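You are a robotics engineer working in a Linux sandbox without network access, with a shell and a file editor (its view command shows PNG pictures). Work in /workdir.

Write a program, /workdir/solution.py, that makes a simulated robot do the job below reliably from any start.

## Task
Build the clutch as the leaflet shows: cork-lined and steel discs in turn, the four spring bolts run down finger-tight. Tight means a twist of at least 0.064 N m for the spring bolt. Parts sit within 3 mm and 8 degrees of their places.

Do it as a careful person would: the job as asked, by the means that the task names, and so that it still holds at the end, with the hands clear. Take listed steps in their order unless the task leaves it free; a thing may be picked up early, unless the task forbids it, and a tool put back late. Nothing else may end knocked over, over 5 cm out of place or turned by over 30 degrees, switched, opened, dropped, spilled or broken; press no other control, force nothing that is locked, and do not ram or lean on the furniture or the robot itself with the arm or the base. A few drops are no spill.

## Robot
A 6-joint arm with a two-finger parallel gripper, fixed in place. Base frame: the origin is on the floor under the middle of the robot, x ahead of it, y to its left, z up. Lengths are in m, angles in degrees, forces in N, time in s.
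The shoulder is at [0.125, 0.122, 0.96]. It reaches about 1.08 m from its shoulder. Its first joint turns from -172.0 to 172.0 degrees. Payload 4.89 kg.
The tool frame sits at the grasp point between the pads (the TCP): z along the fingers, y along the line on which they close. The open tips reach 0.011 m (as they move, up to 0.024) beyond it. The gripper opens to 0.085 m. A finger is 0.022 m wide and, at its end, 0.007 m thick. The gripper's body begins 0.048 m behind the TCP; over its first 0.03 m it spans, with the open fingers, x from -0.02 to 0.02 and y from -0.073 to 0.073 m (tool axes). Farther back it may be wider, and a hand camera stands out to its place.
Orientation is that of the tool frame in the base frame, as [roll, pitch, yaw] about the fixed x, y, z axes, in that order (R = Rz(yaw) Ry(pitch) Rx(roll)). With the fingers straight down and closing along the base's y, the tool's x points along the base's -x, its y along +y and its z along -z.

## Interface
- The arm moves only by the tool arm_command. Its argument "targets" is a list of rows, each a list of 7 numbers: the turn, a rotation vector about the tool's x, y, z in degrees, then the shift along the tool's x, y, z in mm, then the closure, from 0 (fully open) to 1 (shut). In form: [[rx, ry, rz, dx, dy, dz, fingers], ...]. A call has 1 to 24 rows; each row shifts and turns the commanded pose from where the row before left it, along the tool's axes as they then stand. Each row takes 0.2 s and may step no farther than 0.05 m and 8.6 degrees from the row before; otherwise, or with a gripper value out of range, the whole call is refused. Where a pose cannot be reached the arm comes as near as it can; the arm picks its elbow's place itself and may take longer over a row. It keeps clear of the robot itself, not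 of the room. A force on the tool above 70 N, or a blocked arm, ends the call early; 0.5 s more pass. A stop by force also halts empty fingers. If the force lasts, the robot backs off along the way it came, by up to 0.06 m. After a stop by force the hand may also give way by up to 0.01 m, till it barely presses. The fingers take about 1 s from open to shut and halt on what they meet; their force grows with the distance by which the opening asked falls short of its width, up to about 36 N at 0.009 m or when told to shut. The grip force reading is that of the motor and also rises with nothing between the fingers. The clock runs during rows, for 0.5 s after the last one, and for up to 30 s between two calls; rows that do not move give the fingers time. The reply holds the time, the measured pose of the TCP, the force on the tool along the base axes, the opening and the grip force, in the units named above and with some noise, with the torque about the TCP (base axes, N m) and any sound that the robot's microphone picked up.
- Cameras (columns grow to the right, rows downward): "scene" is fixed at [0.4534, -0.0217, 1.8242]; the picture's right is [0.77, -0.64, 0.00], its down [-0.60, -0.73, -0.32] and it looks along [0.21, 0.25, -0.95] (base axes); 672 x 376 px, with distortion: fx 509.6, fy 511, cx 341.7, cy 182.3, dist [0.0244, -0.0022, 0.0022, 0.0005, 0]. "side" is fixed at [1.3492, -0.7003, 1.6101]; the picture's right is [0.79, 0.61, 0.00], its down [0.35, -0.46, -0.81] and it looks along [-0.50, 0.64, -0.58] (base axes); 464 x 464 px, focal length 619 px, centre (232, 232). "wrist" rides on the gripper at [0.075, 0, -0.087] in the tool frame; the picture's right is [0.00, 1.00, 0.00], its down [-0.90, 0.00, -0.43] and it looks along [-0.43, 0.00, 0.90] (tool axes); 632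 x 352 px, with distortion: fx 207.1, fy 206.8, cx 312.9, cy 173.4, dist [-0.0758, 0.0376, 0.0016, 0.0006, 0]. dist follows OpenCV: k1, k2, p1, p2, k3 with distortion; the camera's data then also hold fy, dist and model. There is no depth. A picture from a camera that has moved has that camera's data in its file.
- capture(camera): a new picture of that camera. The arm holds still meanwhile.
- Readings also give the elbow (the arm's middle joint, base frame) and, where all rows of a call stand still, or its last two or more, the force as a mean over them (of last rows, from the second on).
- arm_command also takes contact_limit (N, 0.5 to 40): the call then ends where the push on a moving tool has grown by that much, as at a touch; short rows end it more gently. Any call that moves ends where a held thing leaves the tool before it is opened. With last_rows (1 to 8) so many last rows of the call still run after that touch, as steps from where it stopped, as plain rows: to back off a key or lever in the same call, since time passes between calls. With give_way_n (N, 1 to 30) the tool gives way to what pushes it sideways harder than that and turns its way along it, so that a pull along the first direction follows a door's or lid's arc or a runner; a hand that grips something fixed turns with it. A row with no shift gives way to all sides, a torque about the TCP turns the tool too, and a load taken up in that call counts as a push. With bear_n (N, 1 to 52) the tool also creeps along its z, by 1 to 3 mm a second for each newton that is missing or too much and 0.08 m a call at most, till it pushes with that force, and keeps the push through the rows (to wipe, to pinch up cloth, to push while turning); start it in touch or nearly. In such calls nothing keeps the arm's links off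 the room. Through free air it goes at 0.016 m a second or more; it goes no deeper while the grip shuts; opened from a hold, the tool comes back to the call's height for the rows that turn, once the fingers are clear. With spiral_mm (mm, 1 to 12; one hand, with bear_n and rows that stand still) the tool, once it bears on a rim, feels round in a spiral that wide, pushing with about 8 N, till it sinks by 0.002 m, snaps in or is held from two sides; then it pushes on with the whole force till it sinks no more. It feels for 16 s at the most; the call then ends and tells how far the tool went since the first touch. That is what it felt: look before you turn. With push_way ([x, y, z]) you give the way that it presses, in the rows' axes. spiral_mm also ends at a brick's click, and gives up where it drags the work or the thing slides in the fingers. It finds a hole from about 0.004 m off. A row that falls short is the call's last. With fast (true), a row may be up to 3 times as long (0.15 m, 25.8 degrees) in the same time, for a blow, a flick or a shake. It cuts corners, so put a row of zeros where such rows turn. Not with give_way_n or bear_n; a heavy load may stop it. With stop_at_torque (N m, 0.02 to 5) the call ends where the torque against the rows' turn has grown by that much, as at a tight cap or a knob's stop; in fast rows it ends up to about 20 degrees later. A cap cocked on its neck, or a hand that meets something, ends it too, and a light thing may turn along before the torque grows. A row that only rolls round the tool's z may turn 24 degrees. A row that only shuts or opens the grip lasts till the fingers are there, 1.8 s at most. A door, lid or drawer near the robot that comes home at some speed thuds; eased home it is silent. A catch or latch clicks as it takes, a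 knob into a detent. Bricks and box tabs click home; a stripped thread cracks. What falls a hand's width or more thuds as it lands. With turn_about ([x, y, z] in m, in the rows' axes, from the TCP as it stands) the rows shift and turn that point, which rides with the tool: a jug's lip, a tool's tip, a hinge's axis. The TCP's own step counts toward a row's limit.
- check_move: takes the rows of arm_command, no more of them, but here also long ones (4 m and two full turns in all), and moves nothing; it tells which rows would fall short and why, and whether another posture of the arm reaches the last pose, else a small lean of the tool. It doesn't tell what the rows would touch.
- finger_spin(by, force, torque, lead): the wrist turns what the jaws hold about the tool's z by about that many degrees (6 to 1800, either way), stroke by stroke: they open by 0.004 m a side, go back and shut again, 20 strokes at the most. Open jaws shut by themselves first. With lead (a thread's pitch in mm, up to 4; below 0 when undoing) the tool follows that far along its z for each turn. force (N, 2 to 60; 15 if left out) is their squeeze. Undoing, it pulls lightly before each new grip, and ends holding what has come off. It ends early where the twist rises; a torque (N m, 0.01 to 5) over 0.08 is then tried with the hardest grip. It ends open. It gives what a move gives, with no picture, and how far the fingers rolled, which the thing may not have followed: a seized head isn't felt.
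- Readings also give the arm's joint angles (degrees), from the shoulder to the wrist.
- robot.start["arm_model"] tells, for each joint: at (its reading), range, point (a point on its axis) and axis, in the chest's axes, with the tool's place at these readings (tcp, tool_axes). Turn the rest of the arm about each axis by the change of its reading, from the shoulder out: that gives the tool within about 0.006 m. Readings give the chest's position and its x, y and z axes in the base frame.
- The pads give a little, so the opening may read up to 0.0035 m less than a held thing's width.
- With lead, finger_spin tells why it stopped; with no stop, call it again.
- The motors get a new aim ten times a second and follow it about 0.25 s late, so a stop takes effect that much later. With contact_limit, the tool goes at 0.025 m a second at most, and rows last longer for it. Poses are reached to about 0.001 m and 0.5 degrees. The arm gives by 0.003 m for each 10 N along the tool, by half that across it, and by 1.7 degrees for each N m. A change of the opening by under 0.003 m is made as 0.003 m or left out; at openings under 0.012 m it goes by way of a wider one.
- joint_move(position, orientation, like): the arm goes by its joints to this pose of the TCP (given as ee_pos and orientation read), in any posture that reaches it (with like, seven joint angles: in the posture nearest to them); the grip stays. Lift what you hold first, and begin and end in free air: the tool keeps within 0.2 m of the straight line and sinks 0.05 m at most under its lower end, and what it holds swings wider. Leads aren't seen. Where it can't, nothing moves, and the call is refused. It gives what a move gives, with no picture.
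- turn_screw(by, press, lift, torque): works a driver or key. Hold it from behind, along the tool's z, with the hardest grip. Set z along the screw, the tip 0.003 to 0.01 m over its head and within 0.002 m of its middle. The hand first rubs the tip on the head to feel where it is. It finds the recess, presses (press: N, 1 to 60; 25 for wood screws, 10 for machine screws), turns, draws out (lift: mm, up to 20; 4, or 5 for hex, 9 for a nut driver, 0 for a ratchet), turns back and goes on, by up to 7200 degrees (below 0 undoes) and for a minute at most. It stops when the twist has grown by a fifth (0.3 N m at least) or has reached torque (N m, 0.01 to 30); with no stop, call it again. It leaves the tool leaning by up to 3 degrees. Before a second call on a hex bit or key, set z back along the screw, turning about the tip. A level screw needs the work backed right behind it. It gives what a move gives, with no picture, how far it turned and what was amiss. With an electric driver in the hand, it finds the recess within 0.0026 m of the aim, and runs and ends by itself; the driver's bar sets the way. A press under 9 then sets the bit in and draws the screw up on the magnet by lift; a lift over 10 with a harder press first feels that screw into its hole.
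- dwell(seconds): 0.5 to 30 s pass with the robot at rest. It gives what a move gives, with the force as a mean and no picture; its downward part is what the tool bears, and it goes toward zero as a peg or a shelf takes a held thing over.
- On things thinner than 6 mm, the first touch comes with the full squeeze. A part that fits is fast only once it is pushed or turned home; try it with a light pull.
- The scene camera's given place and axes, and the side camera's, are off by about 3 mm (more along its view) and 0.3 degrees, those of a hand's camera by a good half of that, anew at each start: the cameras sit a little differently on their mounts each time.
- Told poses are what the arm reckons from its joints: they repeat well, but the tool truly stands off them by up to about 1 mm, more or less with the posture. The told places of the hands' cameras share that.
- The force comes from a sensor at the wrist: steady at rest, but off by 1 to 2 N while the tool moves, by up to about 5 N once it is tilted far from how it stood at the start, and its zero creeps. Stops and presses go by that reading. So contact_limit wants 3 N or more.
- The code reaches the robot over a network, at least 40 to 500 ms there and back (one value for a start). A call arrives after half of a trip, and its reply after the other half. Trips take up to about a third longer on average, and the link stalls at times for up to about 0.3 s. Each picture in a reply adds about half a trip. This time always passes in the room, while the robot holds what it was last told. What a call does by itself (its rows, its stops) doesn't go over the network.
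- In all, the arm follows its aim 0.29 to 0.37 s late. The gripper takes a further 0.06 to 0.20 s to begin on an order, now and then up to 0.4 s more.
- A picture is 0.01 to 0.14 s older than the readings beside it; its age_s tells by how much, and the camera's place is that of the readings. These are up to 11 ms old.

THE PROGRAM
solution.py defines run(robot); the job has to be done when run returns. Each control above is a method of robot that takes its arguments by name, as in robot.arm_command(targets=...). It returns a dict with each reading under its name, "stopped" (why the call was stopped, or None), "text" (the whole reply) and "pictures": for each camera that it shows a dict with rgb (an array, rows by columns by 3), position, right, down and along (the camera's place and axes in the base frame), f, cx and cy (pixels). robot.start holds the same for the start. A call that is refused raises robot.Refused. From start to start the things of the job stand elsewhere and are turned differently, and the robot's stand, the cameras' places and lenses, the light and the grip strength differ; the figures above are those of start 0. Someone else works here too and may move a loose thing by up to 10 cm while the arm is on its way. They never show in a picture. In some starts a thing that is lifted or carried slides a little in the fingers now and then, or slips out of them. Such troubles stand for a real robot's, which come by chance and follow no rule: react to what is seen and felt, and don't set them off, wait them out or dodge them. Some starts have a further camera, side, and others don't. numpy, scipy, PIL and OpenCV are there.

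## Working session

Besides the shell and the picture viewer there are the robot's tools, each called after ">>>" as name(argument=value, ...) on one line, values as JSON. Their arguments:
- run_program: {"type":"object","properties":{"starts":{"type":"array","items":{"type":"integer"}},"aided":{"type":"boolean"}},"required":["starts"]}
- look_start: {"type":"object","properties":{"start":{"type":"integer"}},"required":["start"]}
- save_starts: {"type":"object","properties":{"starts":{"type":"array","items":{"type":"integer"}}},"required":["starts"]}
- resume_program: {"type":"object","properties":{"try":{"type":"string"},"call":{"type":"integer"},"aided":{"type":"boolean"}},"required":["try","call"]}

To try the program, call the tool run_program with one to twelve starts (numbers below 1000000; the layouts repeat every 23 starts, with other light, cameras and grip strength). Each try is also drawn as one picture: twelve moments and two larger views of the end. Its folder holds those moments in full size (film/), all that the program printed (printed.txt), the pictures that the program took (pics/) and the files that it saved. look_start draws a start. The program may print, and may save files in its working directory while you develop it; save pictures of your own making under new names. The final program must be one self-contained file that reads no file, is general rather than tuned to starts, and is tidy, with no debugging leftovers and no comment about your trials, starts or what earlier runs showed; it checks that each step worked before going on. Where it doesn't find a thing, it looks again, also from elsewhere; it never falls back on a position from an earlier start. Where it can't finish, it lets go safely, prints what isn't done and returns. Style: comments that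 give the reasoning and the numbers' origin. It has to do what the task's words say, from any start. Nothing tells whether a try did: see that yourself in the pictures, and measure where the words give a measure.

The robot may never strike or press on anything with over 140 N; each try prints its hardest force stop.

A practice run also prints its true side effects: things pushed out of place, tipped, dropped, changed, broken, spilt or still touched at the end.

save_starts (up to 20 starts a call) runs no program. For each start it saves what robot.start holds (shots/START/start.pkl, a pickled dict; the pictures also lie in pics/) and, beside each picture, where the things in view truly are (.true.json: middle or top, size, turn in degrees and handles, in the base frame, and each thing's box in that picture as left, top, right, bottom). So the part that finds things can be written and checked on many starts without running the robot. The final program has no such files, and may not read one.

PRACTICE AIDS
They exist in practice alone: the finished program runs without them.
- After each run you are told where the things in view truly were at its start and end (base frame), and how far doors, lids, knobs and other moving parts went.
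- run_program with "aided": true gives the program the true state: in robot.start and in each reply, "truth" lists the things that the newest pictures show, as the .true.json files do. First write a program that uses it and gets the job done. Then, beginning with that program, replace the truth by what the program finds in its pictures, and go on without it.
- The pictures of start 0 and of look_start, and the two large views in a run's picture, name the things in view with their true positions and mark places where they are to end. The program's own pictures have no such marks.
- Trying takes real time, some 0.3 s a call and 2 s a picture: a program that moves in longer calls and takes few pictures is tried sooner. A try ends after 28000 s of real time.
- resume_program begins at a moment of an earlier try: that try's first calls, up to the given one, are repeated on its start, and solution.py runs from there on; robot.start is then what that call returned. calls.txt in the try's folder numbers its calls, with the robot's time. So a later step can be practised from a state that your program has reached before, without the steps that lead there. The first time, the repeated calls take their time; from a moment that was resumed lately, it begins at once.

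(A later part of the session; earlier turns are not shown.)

```bash
cd /workdir/dev; cat s1_core.py
```

```text
import itertools

import cv2
import numpy as np
from scipy import ndimage, optimize
from scipy.spatial.transform import Rotation

MM = 0.001
EX, EY, UP = np.eye(3)


class GiveUp(Exception):
    """A step cannot be finished."""


class Lost(Exception):
    """The held part has left the fingers, or sits in them so badly that it was put down."""


# ---------------------------------------------------------------- geometry

def unit(vector):
    return np.asarray(vector, float) / np.linalg.norm(vector)


def heading(degrees):
    return np.array([np.cos(np.radians(degrees)), np.sin(np.radians(degrees)), 0.0])


def azimuth(vector):
    return np.degrees(np.arctan2(vector[1], vector[0]))


def wrap(angle, period=360.0):
    return (angle + period / 2) % period - period / 2


def frame(origin=(0, 0, 0), axes=np.eye(3)):
    pose = np.eye(4)
    pose[:3, :3], pose[:3, 3] = axes, origin
    return pose


def turn(axis, degrees):
    return frame(axes=Rotation.from_rotvec(unit(axis) * np.radians(degrees)).as_matrix())


def shift(x=0.0, y=0.0, z=0.0):
    return frame((x, y, z))


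def frame_zx(origin, z_axis, x_hint):
    z_axis = unit(z_axis)
    y_axis = unit(np.cross(z_axis, x_hint))
    return frame(origin, np.column_stack([np.cross(y_axis, z_axis), y_axis, z_axis]))


def level(origin, yaw=0.0):
    return frame_zx(origin, UP, heading(yaw))


def downward(origin, yaw):
    """Fingers straight down, with the camera's side of the hand toward `yaw`."""
    return frame_zx(origin, -UP, heading(yaw))


def inverse(pose):
    return frame(-pose[:3, :3].T @ pose[:3, 3], pose[:3, :3].T)


def apply(pose, points):
    return np.asarray(points, float) @ pose[:3, :3].T + pose[:3, 3]


def moved(pose, offset):
    return frame(pose[:3, 3] + offset, pose[:3, :3])


def nudge(six):
    """The small motion given as a shift (m) and a rotation vector (rad)."""
    return frame(six[:3], Rotation.from_rotvec(six[3:6]).as_matrix())


def as_six(pose):
    return np.r_[pose[:3, 3], Rotation.from_matrix(pose[:3, :3]).as_rotvec()]


def straight(start, end, step, turn_step=8.0):
    """Poses along the straight way from start (left out) to end."""
    six = as_six(inverse(start) @ end)
    count = int(np.ceil(max(np.linalg.norm(six[:3]) / step, np.degrees(np.linalg.norm(six[3:])) / turn_step, 1)))
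    return [start @ nudge(six * k / count) for k in range(1, count + 1)]


def circle(radius, count, z=0.0, phase=0.0):
    angles = np.radians(phase) + np.arange(count) * 2 * np.pi / count
    return np.column_stack([radius * np.cos(angles), radius * np.sin(angles), np.full(count, z)])


# ---------------------------------------------------------------- the hand's shape

FULL_OPENING = 85.3 * MM
PAD_HALF_WIDTH = 11 * MM


def tip_reach(opening):
    """How far the finger tips stand beyond the TCP. They swing on 57 mm links: 11 mm open, 24 mm shut."""
    sag = 57.15 - np.sqrt(57.15 ** 2 - (opening / MM / 2 - 4.9) ** 2)
    return (24 - 0.92 * sag) * MM


def hand_spheres(opening):
    """Rows of x, y, z and radius that cover the hand in the tool frame, measured in mm on pictures of it."""
    half, tip = opening / MM / 2, tip_reach(opening) / MM
    knuckle = np.array([0, 55.5 + 0.24 * half, -70 - 0.45 * half])
    elbow = np.array([0, half + 22, tip - 54])
    finger = [(x, half + 3.5, tip - back, 3.5) for x in (-8, -4, 0, 4, 8) for back in (3, 9, 16, 24, 32)]
    finger += [(x, half + 9, tip - back, 4) for x in (-4, 4) for back in (11, 18, 26, 34)]
    finger += [(x, half + 8, tip - 46, 10) for x in (-8, 8)]
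    finger += [(x, *(elbow + (knuckle - elbow) * part)[1:], 10) for x in (-7, 7) for part in (0, 0.25, 0.5, 0.75, 1)]
    finger += [(x, half / 2 + 9, -50, 11) for x in (-9, 9)] + [(0, 24, -68, 20), (0, 26, -90, 20)]
    body = [(0, 0, -66, 20), (-45, 0, -92, 20), (-45, 0, -112, 20), (85, 0, -98, 24), (58, 0, -118, 12)]
    body += [(0, 0, z, 41) for z in range(-125, -250, -20)]
    return np.array(finger + [(x, -y, z, r) for x, y, z, r in finger] + body) * MM


def place_spheres(pose, spheres):
    return np.column_stack([apply(pose, spheres[:, :3]), spheres[:, 3]])


class Solid:
    """A box standing on the plane z = 0 of its frame; rounding its upright edges fully makes a cylinder."""

    def __init__(self, pose, half_x, half_y, height, rounding=0.0):
        self.pose, self.local = pose, inverse(pose)
        self.half, self.height, self.rounding = np.array([half_x, half_y]), height, rounding

    @classmethod
    def cylinder(cls, foot, radius, height):
        return cls(frame(foot), radius, radius, height, radius)

    def distance(self, points):
        local = apply(self.local, points)
        out = np.abs(local[..., :2]) - self.half + self.rounding
        side = np.linalg.norm(np.maximum(out, 0), axis=-1) + np.minimum(out.max(axis=-1), 0) - self.rounding
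        over = np.abs(local[..., 2] - self.height / 2) - self.height / 2
        return np.hypot(np.maximum(side, 0), np.maximum(over, 0)) + np.minimum(np.maximum(side, over), 0)


def clearance(spheres, solids):
    return min(((solid.distance(spheres[:, :3]) - spheres[:, 3]).min() for solid in solids), default=1.0)


# ---------------------------------------------------------------- the arm

class Kinematics:
    """Closed-form model of the six-joint arm, elbow up, with its lengths read from the robot's own model."""

    REAL_JOINTS = [0, 1, 3, 4, 5, 6]  # the third of the seven readings never moves

    def __init__(self, start):
        model = start["arm_model"]
        points, axes = (np.array(model[key])[self.REAL_JOINTS] for key in ("point", "axis"))
        self.limits = np.array(model["range"])[self.REAL_JOINTS]
        self.shoulder = np.array([*points[0, :2], points[1, 2]]) + start["chest position"]
        side = axes[1]
        self.upper, self.fore = (np.linalg.norm(np.cross(points[k + 1] - points[k], side)) for k in (1, 2))
        self.offset = (points[4] - points[0]) @ side
        self.wrist = (points[3] - points[5]) @ axes[4]
        self.tool = (model["tcp"] - points[4]) @ axes[5]

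    def chain(self, joints):
        """The elbow, the first wrist joint, the wrist's corner, its centre, and the tool's pose."""
        base, lift, bend, pitch, swing, roll = np.radians(joints)
        ahead, side = np.array([np.cos(base), np.sin(base), 0]), np.array([-np.sin(base), np.cos(base), 0])
        elbow = self.shoulder + self.upper * (np.sin(lift) * ahead + np.cos(lift) * UP)
        first = elbow + self.fore * (np.sin(lift + bend) * ahead + np.cos(lift + bend) * UP)
        slope = lift + bend - pitch
        link, normal = np.cos(slope) * ahead - np.sin(slope) * UP, np.sin(slope) * ahead + np.cos(slope) * UP
        corner = first + self.offset * side
        centre = corner + self.wrist * link
        z_axis, across = np.cos(swing) * side - np.sin(swing) * normal, np.cos(swing) * normal + np.sin(swing) * side
        x_axis, y_axis = -np.cos(roll) * link + np.sin(roll) * across, np.sin(roll) * link + np.cos(roll) * across
        pose = frame(centre + self.tool * z_axis, np.column_stack([x_axis, y_axis, z_axis]))
        return elbow, first, corner, centre, pose

    def pose(self, joints):
        return self.chain(joints)[-1]

    def link_spheres(self, joints):
        elbow, first, corner, centre, _ = self.chain(joints)
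        parts = [(elbow, first, 6, 0.055), (first, corner, 3, 0.06), (corner, centre, 3, 0.06)]
        return np.vstack([np.column_stack([np.linspace(a, b, n), np.full(n, r)]) for a, b, n, r in parts])

    def solve(self, pose, margin=4.0):
        """Joint angles for this pose, `margin` degrees inside their ranges, or None."""
        z_axis = pose[:3, 2]
        centre = pose[:3, 3] - self.tool * z_axis - self.shoulder
        if np.hypot(*centre[:2]) < 1.5 * self.offset:
            return None
        base = np.arctan2(centre[1], centre[0]) - np.arcsin(self.offset / np.hypot(*centre[:2]))
        ahead, side = np.array([np.cos(base), np.sin(base), 0]), np.array([-np.sin(base), np.cos(base), 0])
        swing = np.arccos(np.clip(z_axis @ side, -1, 1))
        if np.sin(swing) < 0.17:  # within 10 degrees of the wrist's singular posture
            return None
        normal = (np.cos(swing) * side - z_axis) / np.sin(swing)
        slope = np.arctan2(normal @ ahead, normal[2])
        link = np.cos(slope) * ahead - np.sin(slope) * UP
        out, high = (centre - self.wrist * link) @ ahead, (centre - self.wrist * link)[2]
        cosine = (out ** 2 + high ** 2 - self.upper ** 2 - self.fore ** 2) / (2 * self.upper * self.fore)
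        if abs(cosine) > np.cos(np.radians(8 + margin)):  # a nearly straight elbow follows poorly
            return None
        bend = np.arccos(cosine)
        lift = np.arctan2(out, high) - np.arctan2(self.fore * np.sin(bend), self.upper + self.fore * cosine)
        roll = np.arctan2(pose[:3, 1] @ link, -pose[:3, 0] @ link)
        joints = np.degrees([base, lift, bend, lift + bend - slope, swing, roll])
        inside = (joints > self.limits[:, 0] + margin) & (joints < self.limits[:, 1] - margin)
        return joints if inside.all() else None


class Arm:
    """Turns poses into rows, and keeps track of the commanded pose from which the rows count."""

    def __init__(self, robot):
        self.robot, self.kinematics = robot, Kinematics(robot.start)
        self.closure = 1 - min(robot.start["grip_width"] / FULL_OPENING, 1)
        self.holding = False
        self.random = np.random.default_rng(0)
        self.read(robot.start)
        self.anchor()

    def read(self, reply):
        self.reply = reply
        self.pose = frame(reply["ee_pos"], Rotation.from_euler("xyz", reply["orientation"], degrees=True).as_matrix())
        self.joints = np.array(reply["joint angles"])[Kinematics.REAL_JOINTS]
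        self.force, self.width = np.array(reply["contact_force"]), reply["grip_width"]
        return reply

    def anchor(self):
        """After a stop the commanded pose is known only from the readings."""
        self.aim, self.moves_since_anchor = self.pose, 0

    def send(self, poses, closure=None, **options):
        """Runs through the poses; returns why the arm stopped early, or None."""
        self.closure = self.closure if closure is None else float(closure)
        rows, last = [], self.aim
        for pose in poses:
            six = as_six(inverse(last) @ pose)
            rows.append([*np.degrees(six[3:]).tolist(), *(six[:3] / MM).tolist(), self.closure])
            last = pose
        self.aim = last
        for first in range(0, len(rows), 24):
            stopped = self.read(self.robot.arm_command(targets=rows[first:first + 24], **options))["stopped"]
            if stopped:
                self.anchor()
                return stopped
        return None

    def glide(self, poses, **options):
        """A move through free air: the reading then refines the estimate of the commanded pose."""
        stopped = self.send(poses, **options)
        if not stopped:
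            self.moves_since_anchor += 1
            error = as_six(inverse(self.aim) @ self.pose)
            beyond_rounding = np.abs(error[:3]).max() > 1.2 * MM or np.abs(error[3:]).max() > np.radians(0.7)
            self.aim = self.aim @ nudge(error * (0.8 if beyond_rounding else max(0.5 / self.moves_since_anchor, 0.1)))
        return stopped

    def line(self, pose, step=30 * MM, **options):
        return self.glide(straight(self.aim, pose, step), **options)

    def settle(self, pose, error_of, tolerance, tries=8):
        """Moves are rounded to about a millimetre; a small detour with a turn in it rounds them anew."""
        for attempt in range(tries):
            if error_of(self.pose) < tolerance * (1 + attempt / tries):
                return
            detour = moved(pose, 2 * MM * UP) @ turn(self.random.normal(size=3), 2.0)
            self.glide(straight(self.aim, moved(detour, self.random.uniform(-2, 2, 3) * [MM, MM, 0]), 30 * MM) + [pose])

    def open_to(self, opening):
        self.send([self.aim], closure=np.clip(1 - opening / FULL_OPENING, 0, 1))

    def rest_force(self):
        return np.array(self.read(self.robot.dwell(seconds=0.5))["contact_force"])


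# ---------------------------------------------------------------- pictures

class View:
    """A picture with its camera; `mount` corrects the camera's told pose, in the camera's own axes."""

    def __init__(self, picture, mount=np.eye(4)):
        self.rgb = np.asarray(picture["rgb"], np.float32)
        left, _, right = np.linalg.svd(np.column_stack([picture["right"], picture["down"], picture["along"]]))
        self.told = frame(picture["position"], left @ right)
        self.focal = np.array([picture["f"], picture.get("fy", picture["f"])])
        self.centre = np.array([picture["cx"], picture["cy"]])
        self.distortion = np.array(picture.get("dist", np.zeros(5)), float)
        self.remount(mount)

    def remount(self, mount):
        self.pose = self.told @ mount
        self.local, self.position = inverse(self.pose), self.pose[:3, 3]

    def project(self, points):
        local = apply(self.local, points)
        depth = np.maximum(local[..., 2], 1e-3)
        x, y = np.clip(local[..., 0] / depth, -3, 3), np.clip(local[..., 1] / depth, -3, 3)
        k1, k2, p1, p2, k3 = self.distortion
        r2 = x * x + y * y
        gain = 1 + r2 * (k1 + r2 * (k2 + r2 * k3))
        bent = np.stack([x * gain + 2 * p1 * x * y + p2 * (r2 + 2 * x * x),
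                         y * gain + p1 * (r2 + 2 * y * y) + 2 * p2 * x * y], axis=-1)
        return bent * self.focal + self.centre

    def rays(self, pixels):
        pixels = np.asarray(pixels, float)
        matrix = np.array([[self.focal[0], 0, self.centre[0]], [0, self.focal[1], self.centre[1]], [0, 0, 1]])
        flat = cv2.undistortPoints(pixels.reshape(-1, 1, 2), matrix, self.distortion).reshape(-1, 2)
        return (np.column_stack([flat, np.ones(len(flat))]) @ self.pose[:3, :3].T).reshape(*pixels.shape[:-1], 3)

    def at_height(self, pixels, z):
        rays = self.rays(pixels)
        return self.position + rays * ((z - self.position[2]) / rays[..., 2:])

    def sample(self, points, image=None):
        """The picture's (or a like-sized image's) values where these points appear; NaN outside it."""
        image = self.rgb if image is None else image
        pixels = self.project(points)
        coordinates = [pixels[..., 1], pixels[..., 0]]
        if image.ndim == 2:
            return ndimage.map_coordinates(image, coordinates, order=1, cval=np.nan)
        layers = [ndimage.map_coordinates(image[..., k], coordinates, order=1, cval=np.nan) for k in range(3)]
        return np.stack(layers, axis=-1)


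class Patch:
    """A grid on the plane z = 0 of a frame, for redrawing pictures as seen square to that plane."""

    def __init__(self, pose, half_x, half_y, cell):
        self.pose, self.cell = pose, cell
        self.x, self.y = np.meshgrid(*(np.arange(-round(h / cell), round(h / cell) + 1) * cell for h in (half_x, half_y)))
        self.points = apply(pose, np.stack([self.x, self.y, 0 * self.x], axis=-1))

    def point(self, row, column):
        return apply(self.pose, (self.x[0, 0] + column * self.cell, self.y[0, 0] + row * self.cell, 0))


def peak(image):
    """Row and column of the highest value, between the cells, and that value."""
    row, column = np.unravel_index(np.argmax(image), image.shape)
    near = np.pad(image, 1, mode="edge")[row:row + 3, column:column + 3]
    steps = [(a - c) / min(2 * (a - 2 * b + c), -1e-12) for a, b, c in (near[:, 1], near[1])]
    return row + steps[0], column + steps[1], image[row, column]


def correlate(image, template, mask=None):
    """Normalised correlation of the template, centred on each cell of the image."""
    image = np.where(np.isnan(image), np.nanmean(image) if np.isfinite(image).any() else 0, image).astype(np.float32)
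    weight = np.ones_like(template, np.float32) if mask is None else mask.astype(np.float32)
    weight = weight / weight.sum()
    template = template - (template * weight).sum()
    template = (template / np.sqrt((template ** 2 * weight).sum())).astype(np.float32)
    image = image - image.mean()
    spread = cv2.filter2D(image ** 2, -1, weight) - cv2.filter2D(image, -1, weight) ** 2
    return cv2.filter2D(image, -1, template * weight) / np.sqrt(np.maximum(spread, 0) + 0.02 * image.var() + 1e-9)
```

```bash
cd /workdir/dev; cat s2_kit.py s6_move.py x_disc.py common.py truth.py build.sh
```

```text
# ---------------------------------------------------------------- the kit's fixed parts
# Sizes were triangulated from close pictures. Heights count from the bench top; the kit's frame stands on the
# bench under the basket's middle, x along the base's long side.

BENCH_GUESS = 0.75  # only a seed for the first look; the calibration measures the height
BASE_HALF, BASE_TOP = (90 * MM, 80 * MM), 8 * MM
GEAR_RADIUS, GEAR_TOP = 75 * MM, 26 * MM
BASKET_RADIUS, BASKET_FLOOR, BASKET_TOP = 65 * MM, 34 * MM, 61 * MM
HUB_TOP, SHAFT_TOP, POST_TOP = 58 * MM, 53 * MM, 81 * MM
POSTS = circle(28 * MM, 4, POST_TOP, 45)
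BORES = np.vstack([POSTS, (0, 0, SHAFT_TOP)])


def brightness(rgb):
    return np.log(rgb.mean(axis=-1) + 12)


def blueness(rgb):
    return np.log((rgb[..., 2] + 12) / (rgb[..., 0] + 12))


def soft_disc(x, y, radius, blur):
    return np.clip((radius - np.hypot(x, y)) / blur + 0.5, 0, 1)


def base_candidates(view, bench):
    """Likely frames of the kit in a distant picture: an oblong bluer than both its surround and its middle."""
    patch = Patch(frame((0, 0, bench + BASE_TOP)), 1.2, 1.2, 5 * MM)
    blue = view.sample(patch.points, blueness(view.rgb))
    blue = np.where(np.isnan(blue), np.nanmedian(blue), blue).astype(np.float32)
    grid = Patch(frame(), 0.15, 0.15, 5 * MM)
    radius, yaws, scores = np.hypot(grid.x, grid.y), np.arange(0, 180, 5), []

    def mean_over(zone):
        return cv2.filter2D(blue, -1, (zone / zone.sum()).astype(np.float32))

    middle = mean_over(radius < 50 * MM)
    for yaw in yaws:
        out = np.max(np.abs(apply(turn(UP, -yaw), grid.points)[..., :2]) - BASE_HALF, axis=-1)
        corners = mean_over((out < 0) & (radius > GEAR_RADIUS + 5 * MM))
        scores.append(np.minimum(corners - mean_over((out > 5 * MM) & (out < 30 * MM)), 4 * (corners - middle)))
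    best, found = np.max(scores, axis=0), []
    while best.max() > 0.4 and len(found) < 3:
        row, column, score = peak(best)
        yaw = yaws[np.argmax([image[round(row), round(column)] for image in scores])]
        found.append((score, level(patch.point(row, column) - BASE_TOP * UP, yaw)))
        best[np.linalg.norm(patch.points - patch.point(row, column), axis=-1) < 0.1] = 0
    return found


def bore_response(view, patch, radius=3 * MM, rim=5 * MM):
    """How much each cell of the patch looks like a dark bore in a light rim."""
    grid = Patch(frame(), rim, rim, patch.cell)
    template = -soft_disc(grid.x, grid.y, radius, 1 * MM)
    return correlate(view.sample(patch.points, brightness(view.rgb)), template, np.hypot(grid.x, grid.y) < rim - 0.3 * MM)


def find_bore(view, guess, reach, **sizes):
    """The middle of the bore near `guess`, at the height of the guess, and how well it matches."""
    patch = Patch(frame(guess), reach + 7 * MM, reach + 7 * MM, 0.2 * MM)
    row, column, score = peak(np.where(np.hypot(patch.x, patch.y) < reach, bore_response(view, patch, **sizes), -1))
    return patch.point(row, column), score


def match_posts(view, kit):
    """The kit's frame shifted and turned to where this close picture shows the four posts, and the match."""
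    patch = Patch(kit @ shift(z=POST_TOP), 70 * MM, 70 * MM, 0.5 * MM)
    response, best = bore_response(view, patch), (-1, kit)
    for yaw in range(-15, 16):
        cells = np.round(apply(turn(UP, yaw), POSTS)[:, :2] / patch.cell).astype(int)
        each = np.array([np.roll(response, (-y, -x), axis=(0, 1)) for x, y in cells])
        score = (each.mean(axis=0) + each.min(axis=0)) / 2
        row, column, value = peak(np.where(np.hypot(patch.x, patch.y) < 35 * MM, score, -1))
        if value > best[0]:
            best = value, level(patch.point(row, column) - POST_TOP * UP, azimuth(kit[:3, 0]) + yaw)
    return best


def calibrate(views, kit):
    """Fits the hand camera's mount and the kit's frame together to the five bores as seen from all sides.

    Returns both and the remaining error in pixels. The mount is told to within about 2 mm and 0.2 degrees.
    """
    mount = np.eye(4)

    def model(unknown):
        return nudge(unknown[:6]), kit @ nudge(np.r_[unknown[6:9], 0, 0, unknown[9]])

    def errors(unknown):
        trial_mount, trial_kit = model(unknown)
        for view in views:
            view.remount(trial_mount)
        misses = [(view.project(apply(trial_kit, bore)) - pixel) / 0.2 for view, bore, pixel in sightings]
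        return np.r_[np.ravel(misses), unknown[:3] / (2 * MM), unknown[3:6] / np.radians(0.25)]

    for reach in (6 * MM, 2 * MM):
        sightings = []
        for view in views:
            guess = match_posts(view, kit)[1] if reach > 3 * MM else kit
            for bore in BORES:
                point, score = find_bore(view, apply(guess, bore), reach)
                if score > 0.7:
                    sightings.append((view, bore, view.project(point)))
        if len(sightings) < 3 * len(views):
            return mount, kit, np.inf
        fit = optimize.least_squares(errors, np.r_[as_six(mount), np.zeros(4)], x_scale=1e-3, loss="soft_l1")
        error = 0.2 * np.median(np.abs(errors(fit.x)[:-6]))
        mount, kit = model(fit.x)
    return mount, kit, error


# ---------------------------------------------------------------- moving among the things

CAMERA_IN_TOOL = frame_zx((0.075, 0, -0.087), (-0.43, 0, 0.90), EY)
NO_LOAD = np.zeros((0, 4))


class Mover:
    """Plans the arm's ways round what is known to stand on the bench."""

    def __init__(self, robot):
        self.robot, self.arm = robot, Arm(robot)
        self.kinematics = self.arm.kinematics
        self.bench, self.mount = BENCH_GUESS, np.eye(4)
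        self.load = NO_LOAD

    def solids(self):
        return []

    def room(self, poses, opening, solids, load=NO_LOAD):
        """The least distance of hand, load and arm from the solids, and of all but the finger tips from the bench."""
        spheres = []
        hand = np.vstack([hand_spheres(opening), load])
        for pose in poses:
            joints = self.kinematics.solve(pose, margin=2.0)
            if joints is None:
                return -1.0
            spheres += [place_spheres(pose, hand), self.kinematics.link_spheres(joints)]
        spheres = np.vstack(spheres)
        bulky = spheres[spheres[:, 3] > 5 * MM]
        return min(clearance(spheres, solids), (bulky[:, 2] - bulky[:, 3]).min() - self.bench)

    def swing(self, start, end):
        """Poses along the way on which all joints turn evenly, which keeps them inside their ranges."""
        first, last = (self.kinematics.solve(pose, margin=0.0) for pose in (start, end))
        if first is None or last is None:
            return None
        fine = [self.kinematics.pose(joints) for joints in np.linspace(first, last, 121)[1:-1]] + [end]
        steps = np.array([as_six(inverse(a) @ b) for a, b in zip([start] + fine, fine)])
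        effort = np.cumsum(np.maximum(np.linalg.norm(steps[:, :3], axis=1) / 0.04,
                                      np.degrees(np.linalg.norm(steps[:, 3:], axis=1)) / 7.0))
        marks = np.searchsorted(effort, np.linspace(0, effort[-1], int(np.ceil(effort[-1])) + 1)[1:-1])
        return [fine[mark] for mark in marks] + [end]

    def raised(self, pose, height):
        """The pose lifted to that height, and drawn toward the robot where it is out of reach otherwise."""
        inward = -unit((pose[:3, 3] - self.kinematics.shoulder) * (1, 1, 0))
        for pull in (0, 0.02, 0.05, 0.1):
            lifted = moved(pose, max(height - pose[2, 3], 0) * UP + pull * inward)
            if self.kinematics.solve(lifted) is not None:
                return lifted
        return pose

    def travel(self, goal, margin=25 * MM):
        """Goes to the goal by the lowest way that leaves the margin, or as much as its two ends do."""
        start, solids, opening = self.arm.aim, self.solids(), self.arm.width
        ends = min(self.room([pose], opening, solids, self.load) for pose in (start, goal))
        ways = []
        for height in [0.0, *(self.bench + np.arange(0.1, 0.5, 0.05))]:
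            first, last = self.raised(start, height), self.raised(goal, height)
            middle = self.swing(first, last)
            if middle is None:
                continue
            way = (straight(start, first, 0.04) if first[2, 3] > start[2, 3] else []) + middle
            way += straight(last, goal, 0.04) if last[2, 3] > goal[2, 3] else []
            ways.append((self.room(way, opening, solids, self.load), way))
            if ways[-1][0] > min(margin, ends - 2 * MM):
                break
        if not ways:
            raise GiveUp("the arm finds no way to a pose that it needs")
        way = max(ways, key=lambda entry: entry[0])[1]
        way = [pose for a, b in zip([start] + way, way) for pose in straight(a, b, 0.049, 8.5)]
        return self.arm.glide(way + [goal])

    def capture(self, camera="wrist"):
        picture = self.robot.capture(camera=camera)["pictures"][camera]
        return View(picture, self.mount if camera == "wrist" else np.eye(4))


def camera_pose(target, distance, yaw, slant=0.0):
    """The tool pose at which the camera faces the target from the side `yaw`, `slant` degrees off the plumb line."""
    back = np.cos(np.radians(slant)) * UP + np.sin(np.radians(slant)) * heading(yaw)
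    return frame_zx(target + distance * back, -back, heading(yaw - 90)) @ inverse(CAMERA_IN_TOOL)

import pickle
class X(Mover):
    def solids(s):
        k=s.kit
        return [Solid(k,*BASE_HALF,14*MM),Solid.cylinder(k[:3,3],GEAR_RADIUS,GEAR_TOP),Solid.cylinder(k[:3,3],BASKET_RADIUS,BASKET_TOP),Solid.cylinder(k[:3,3],33*MM,POST_TOP),
                Solid(k@shift(-.271,-.018),.135,.064,.132),Solid(k@shift(.346,-.03),.017,.112,.03),Solid(k@shift(-.06,.32)@turn(UP,18),.26,.1,.27)]
    def snap(s,name,cam='wrist'):
        p=s.robot.capture(camera=cam)['pictures'][cam]; pickle.dump(p,open(name+'.pkl','wb')); return View(p,s.mount)
def zs(a,name):
    return [(t['centre'],t['tilt'],t['yaw']) for t in a.robot.capture(camera='side')['truth'] if name in t['name'] and t['tilt']<60]
def disc_pose(kit,az,tilt,h,fwd,flip):
    D=kit@turn(UP,az)@shift(fwd,0,h)@turn(EY,tilt)
    return D@frame_zx((-0.069,0,0),EX,EY*flip)
def run(robot):
    m=X(robot); a=m.arm; m.kit=kit=level((0.682,0.2009,0.75),-45)
    u=kit[:3,0]
    o=np.array([0.4773,0.3783,0])
    for az in np.arange(22.5,360,45):
        print(az,[(round(m.room([disc_pose(kit,az,15,68*MM,1*MM,f)],0.003,m.solids()[4:])*1000),m.kinematics.solve(disc_pose(kit,az,15,68*MM,1*MM,f))) for f in (1,-1)])
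    for i in range(9):
        cork=i%2==0; k=-(i//2) if cork else 4-i//2
        c=o+k*0.03*u+(0.819 if cork else 0.818)*UP
        G=downward(c+0.069*UP,225)
        a.open_to(16*MM)
        m.travel(moved(G,0.04*UP)); a.line(G,step=10*MM)
        a.open_to(0); w=a.width
        a.line(moved(G,0.05*UP),step=12*MM)
        m.load=np.array([(x,0,0.069+y,0.008) for x,y,_ in circle(0.056,24)])
        if i<2: m.snap(f'hand{i}')
        az=112.5 if cork else 120
        P=max([disc_pose(kit,az,15,68*MM,1*MM,f) for f in (1,-1)],key=lambda P:-abs(m.kinematics.solve(P)[5]) if m.kinematics.solve(P) is not None else -999)
        m.travel(moved(P,0.04*UP))
        if i<2: m.snap(f'over{i}'); m.snap(f'overside{i}','side')
        a.line(moved(P,0.012*UP))
        st=a.line(P,step=1*MM,contact_limit=4)
        print(i,'width',w,a.width,st,(a.pose[:3,3]-P[:3,3]).round(4),a.force,zs(m,'disc')[-1:])
        if i<2: m.snap(f'at{i}')
        m.load=NO_LOAD
        a.send([moved(a.aim,2*MM*UP),moved(a.aim,4*MM*UP)],closure=1-13/85.3)
        print('  open',a.width,a.force,zs(m,'disc'))
        if i<2: m.snap(f'open{i}')
        a.line(a.aim@shift(z=-0.02),step=3*MM); 
        a.line(moved(a.aim@shift(z=-0.02),0.03*UP))
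        print('  out',a.reply['text'].count('sound'),zs(m,'disc'))
        m.travel(camera_pose(apply(kit,(0,0,.06)),0.17,225,20)); m.snap(f'res{i}')
import glob,pickle,json,sys,time,os
for f in sorted(glob.glob('/workdir/dev/s[0-9]*_*.py')): exec(compile(open(f).read(),f,'exec'))
from truth import things,bench
np.set_printoptions(precision=4,suppress=True,linewidth=160)
def load(f): return pickle.load(open(f,'rb'))
def pic(run,n,cam='wrist'):
    d=glob.glob(f'/workdir/runs/{run}*')[0] if not os.path.isdir(str(run)) else run
    p=json.load(open(f'{d}/pics/{n:03d}_{cam}.json')); p['rgb']=cv2.imread(f'{d}/pics/{n:03d}_{cam}.png')[:,:,::-1]; return p
def tile(ims,cols,out='/workdir/v/a.png'):
    ims=[np.clip(np.nan_to_num(i),0,255).astype(np.uint8) for i in ims]
    ims=[np.dstack([i]*3) if i.ndim==2 else i[:,:,::-1] for i in ims]
    h=max(i.shape[0] for i in ims); w=max(i.shape[1] for i in ims)
    ims=[cv2.copyMakeBorder(np.ascontiguousarray(i),0,h-i.shape[0]+2,0,w-i.shape[1]+2,0) for i in ims]
    while len(ims)%cols: ims.append(ims[0]*0)
    cv2.imwrite(out,np.vstack([np.hstack(ims[i:i+cols]) for i in range(0,len(ims),cols)]))
def label(im,t):
    im=np.ascontiguousarray(np.clip(np.nan_to_num(im),0,255).astype(np.uint8)); cv2.putText(im,str(t),(3,14),0,0.45,(255,255,0),1); return im
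import json,numpy as np
def things(s):
    seen={}
    for c in ['scene','side','wrist']:
        try: d=json.load(open(f'/workdir/shots/{s%23}/pics/000_{c}.true.json'))
        except: continue
        for t in d['things']: seen[(t['name'],tuple(t['centre']))]=t
    return list(seen.values())
def bench(s):
    T=things(s)
    ck=np.array([t['centre'] for t in T if t['name'].startswith('cork')]); st=np.array([t['centre'] for t in T if t['name'].startswith('steel')])
    u=st.mean(0)-ck.mean(0); a=np.radians(round(np.degrees(np.arctan2(u[1],u[0]))/45)*45); u=np.array([np.cos(a),np.sin(a),0]); v=np.array([-u[1],u[0],0])
    o=np.vstack([ck,st]).mean(0); o[2]=0
    return o,u,v
#!/bin/bash
cd /workdir/dev; cat s[0-9]*_*.py $1 > ../solution.py; python3 -m py_compile ../solution.py && wc -l ../solution.py
```

View /workdir/runs/007_start0/film.png

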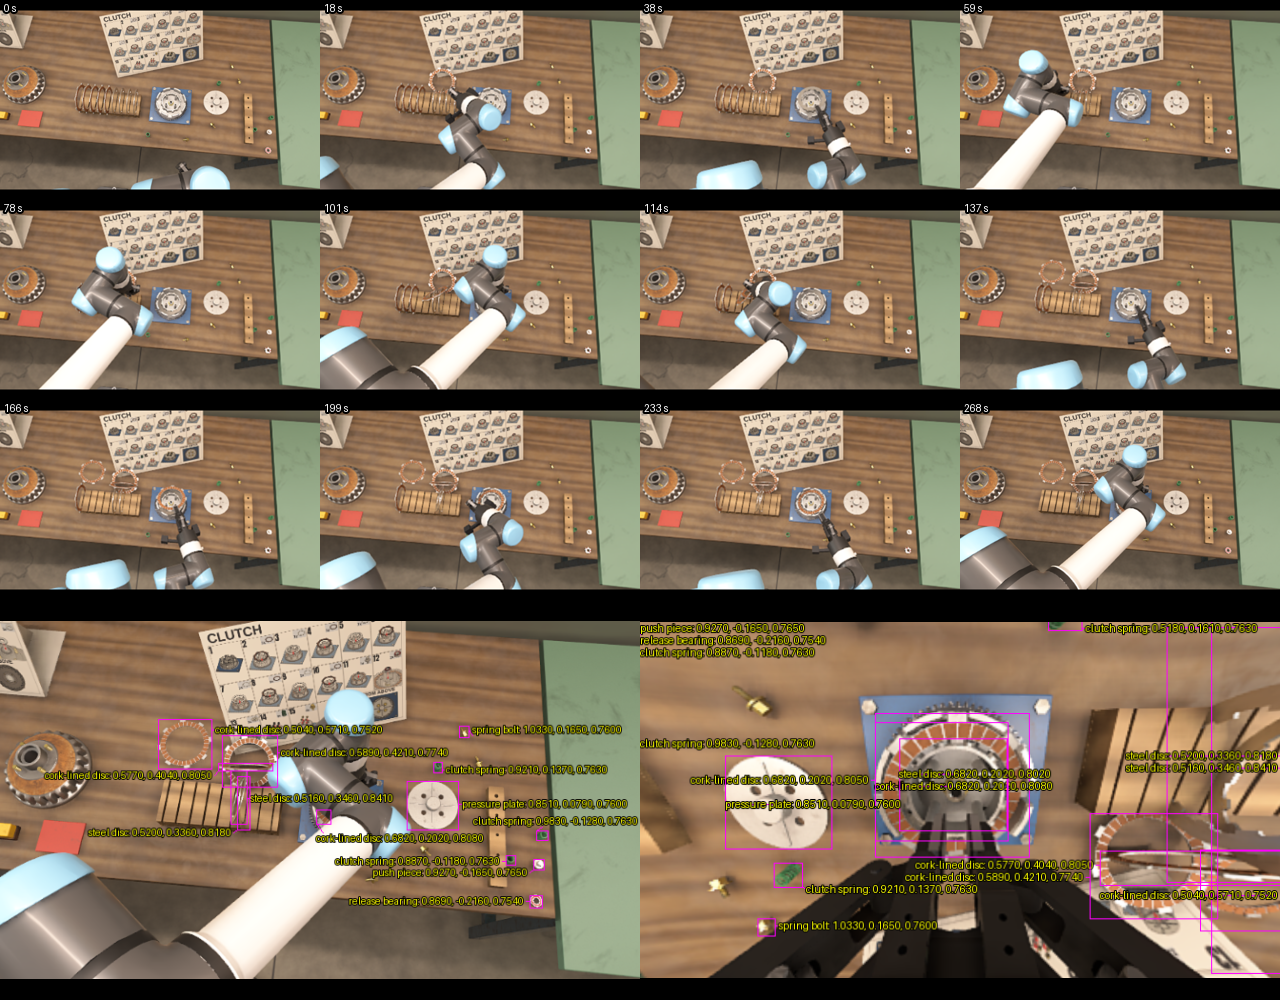

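```bash
cd /workdir; ls runs/007_start0 runs/007_start0/film; head -40 runs/007_start0/calls.txt | cut -c1-200; cat dev/show.py
```

```text
runs/007_start0:
at0.pkl
at1.pkl
calls.txt
film
film.png
hand0.pkl
hand1.pkl
open0.pkl
open1.pkl
over0.pkl
over1.pkl
overside0.pkl
overside1.pkl
pics
printed.txt
res0.pkl
res1.pkl
res2.pkl
res3.pkl
res4.pkl
res5.pkl
res6.pkl
res7.pkl
res8.pkl
solution.py

runs/007_start0/film:
00_0s.png
01_18s.png
02_38s.png
03_59s.png
04_78s.png
05_101s.png
06_114s.png
07_137s.png
08_166s.png
09_199s.png
10_233s.png
11_268s.png
1 1.7 s arm_command
2 5.2 s arm_command
3 6.9 s arm_command
4 8.3 s arm_command
5 10.0 s arm_command
6 10.1 s capture
7 12.1 s arm_command
8 12.3 s capture
9 12.4 s capture
10 14.2 s arm_command
11 15.7 s arm_command
12 15.8 s capture
13 16.0 s capture
14 17.7 s arm_command
15 17.9 s capture
16 18.0 s capture
17 20.2 s arm_command
18 21.3 s arm_command
19 21.4 s capture
20 24.4 s arm_command
21 24.5 s capture
22 26.1 s arm_command
23 28.0 s arm_command
24 29.6 s arm_command
25 30.9 s arm_command
26 32.6 s arm_command
27 32.7 s capture
28 38.2 s arm_command
29 38.3 s capture
30 38.4 s capture
31 39.4 s arm_command
32 42.7 s arm_command
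33 42.8 s capture
34 43.0 s capture
35 44.2 s arm_command
36 44.3 s capture
37 44.5 s capture
38 46.7 s arm_command
39 47.8 s arm_command
40 47.9 s capture
import sys,pickle,cv2,numpy as np
def load(f): return pickle.load(open(f,'rb'))
if __name__=='__main__':
    out=sys.argv[1]; sc=float(sys.argv[2]); cols=int(sys.argv[3]); ims=[]
    for f in sys.argv[4:]:
        crop=None
        if ':' in f: f,c=f.split(':'); crop=list(map(int,c.split(',')))
        im=load(f)['rgb'][:,:,::-1] if f.endswith('pkl') else cv2.imread(f)
        if crop: im=im[crop[1]:crop[3],crop[0]:crop[2]]
        im=cv2.resize(im,None,fx=sc,fy=sc,interpolation=cv2.INTER_CUBIC if sc>1 else cv2.INTER_AREA)
        cv2.putText(im,f.split('/')[-1],(3,14),0,0.5,(0,255,255),1); ims.append(im)
    h=max(i.shape[0] for i in ims); w=max(i.shape[1] for i in ims)
    ims=[cv2.copyMakeBorder(i,0,h-i.shape[0],0,w-i.shape[1],0) for i in ims]
    while len(ims)%cols: ims.append(ims[0]*0)
    cv2.imwrite(out,np.vstack([np.hstack(ims[i:i+cols]) for i in range(0,len(ims),cols)]))
```

```bash
cd /workdir; R=runs/007_start0; python3 dev/show.py v/a.png 1 2 $R/hand0.pkl $R/hand1.pkl $R/over0.pkl $R/over1.pkl $R/at1.pkl $R/open1.pkl $R/overside0.pkl $R/overside1.pkl; python3 dev/show.py v/b.png 2 3 $R/res{0,1,2,3,4,5,6,7,8}.pkl:200,70,430,260
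```

```text
(no output)
```

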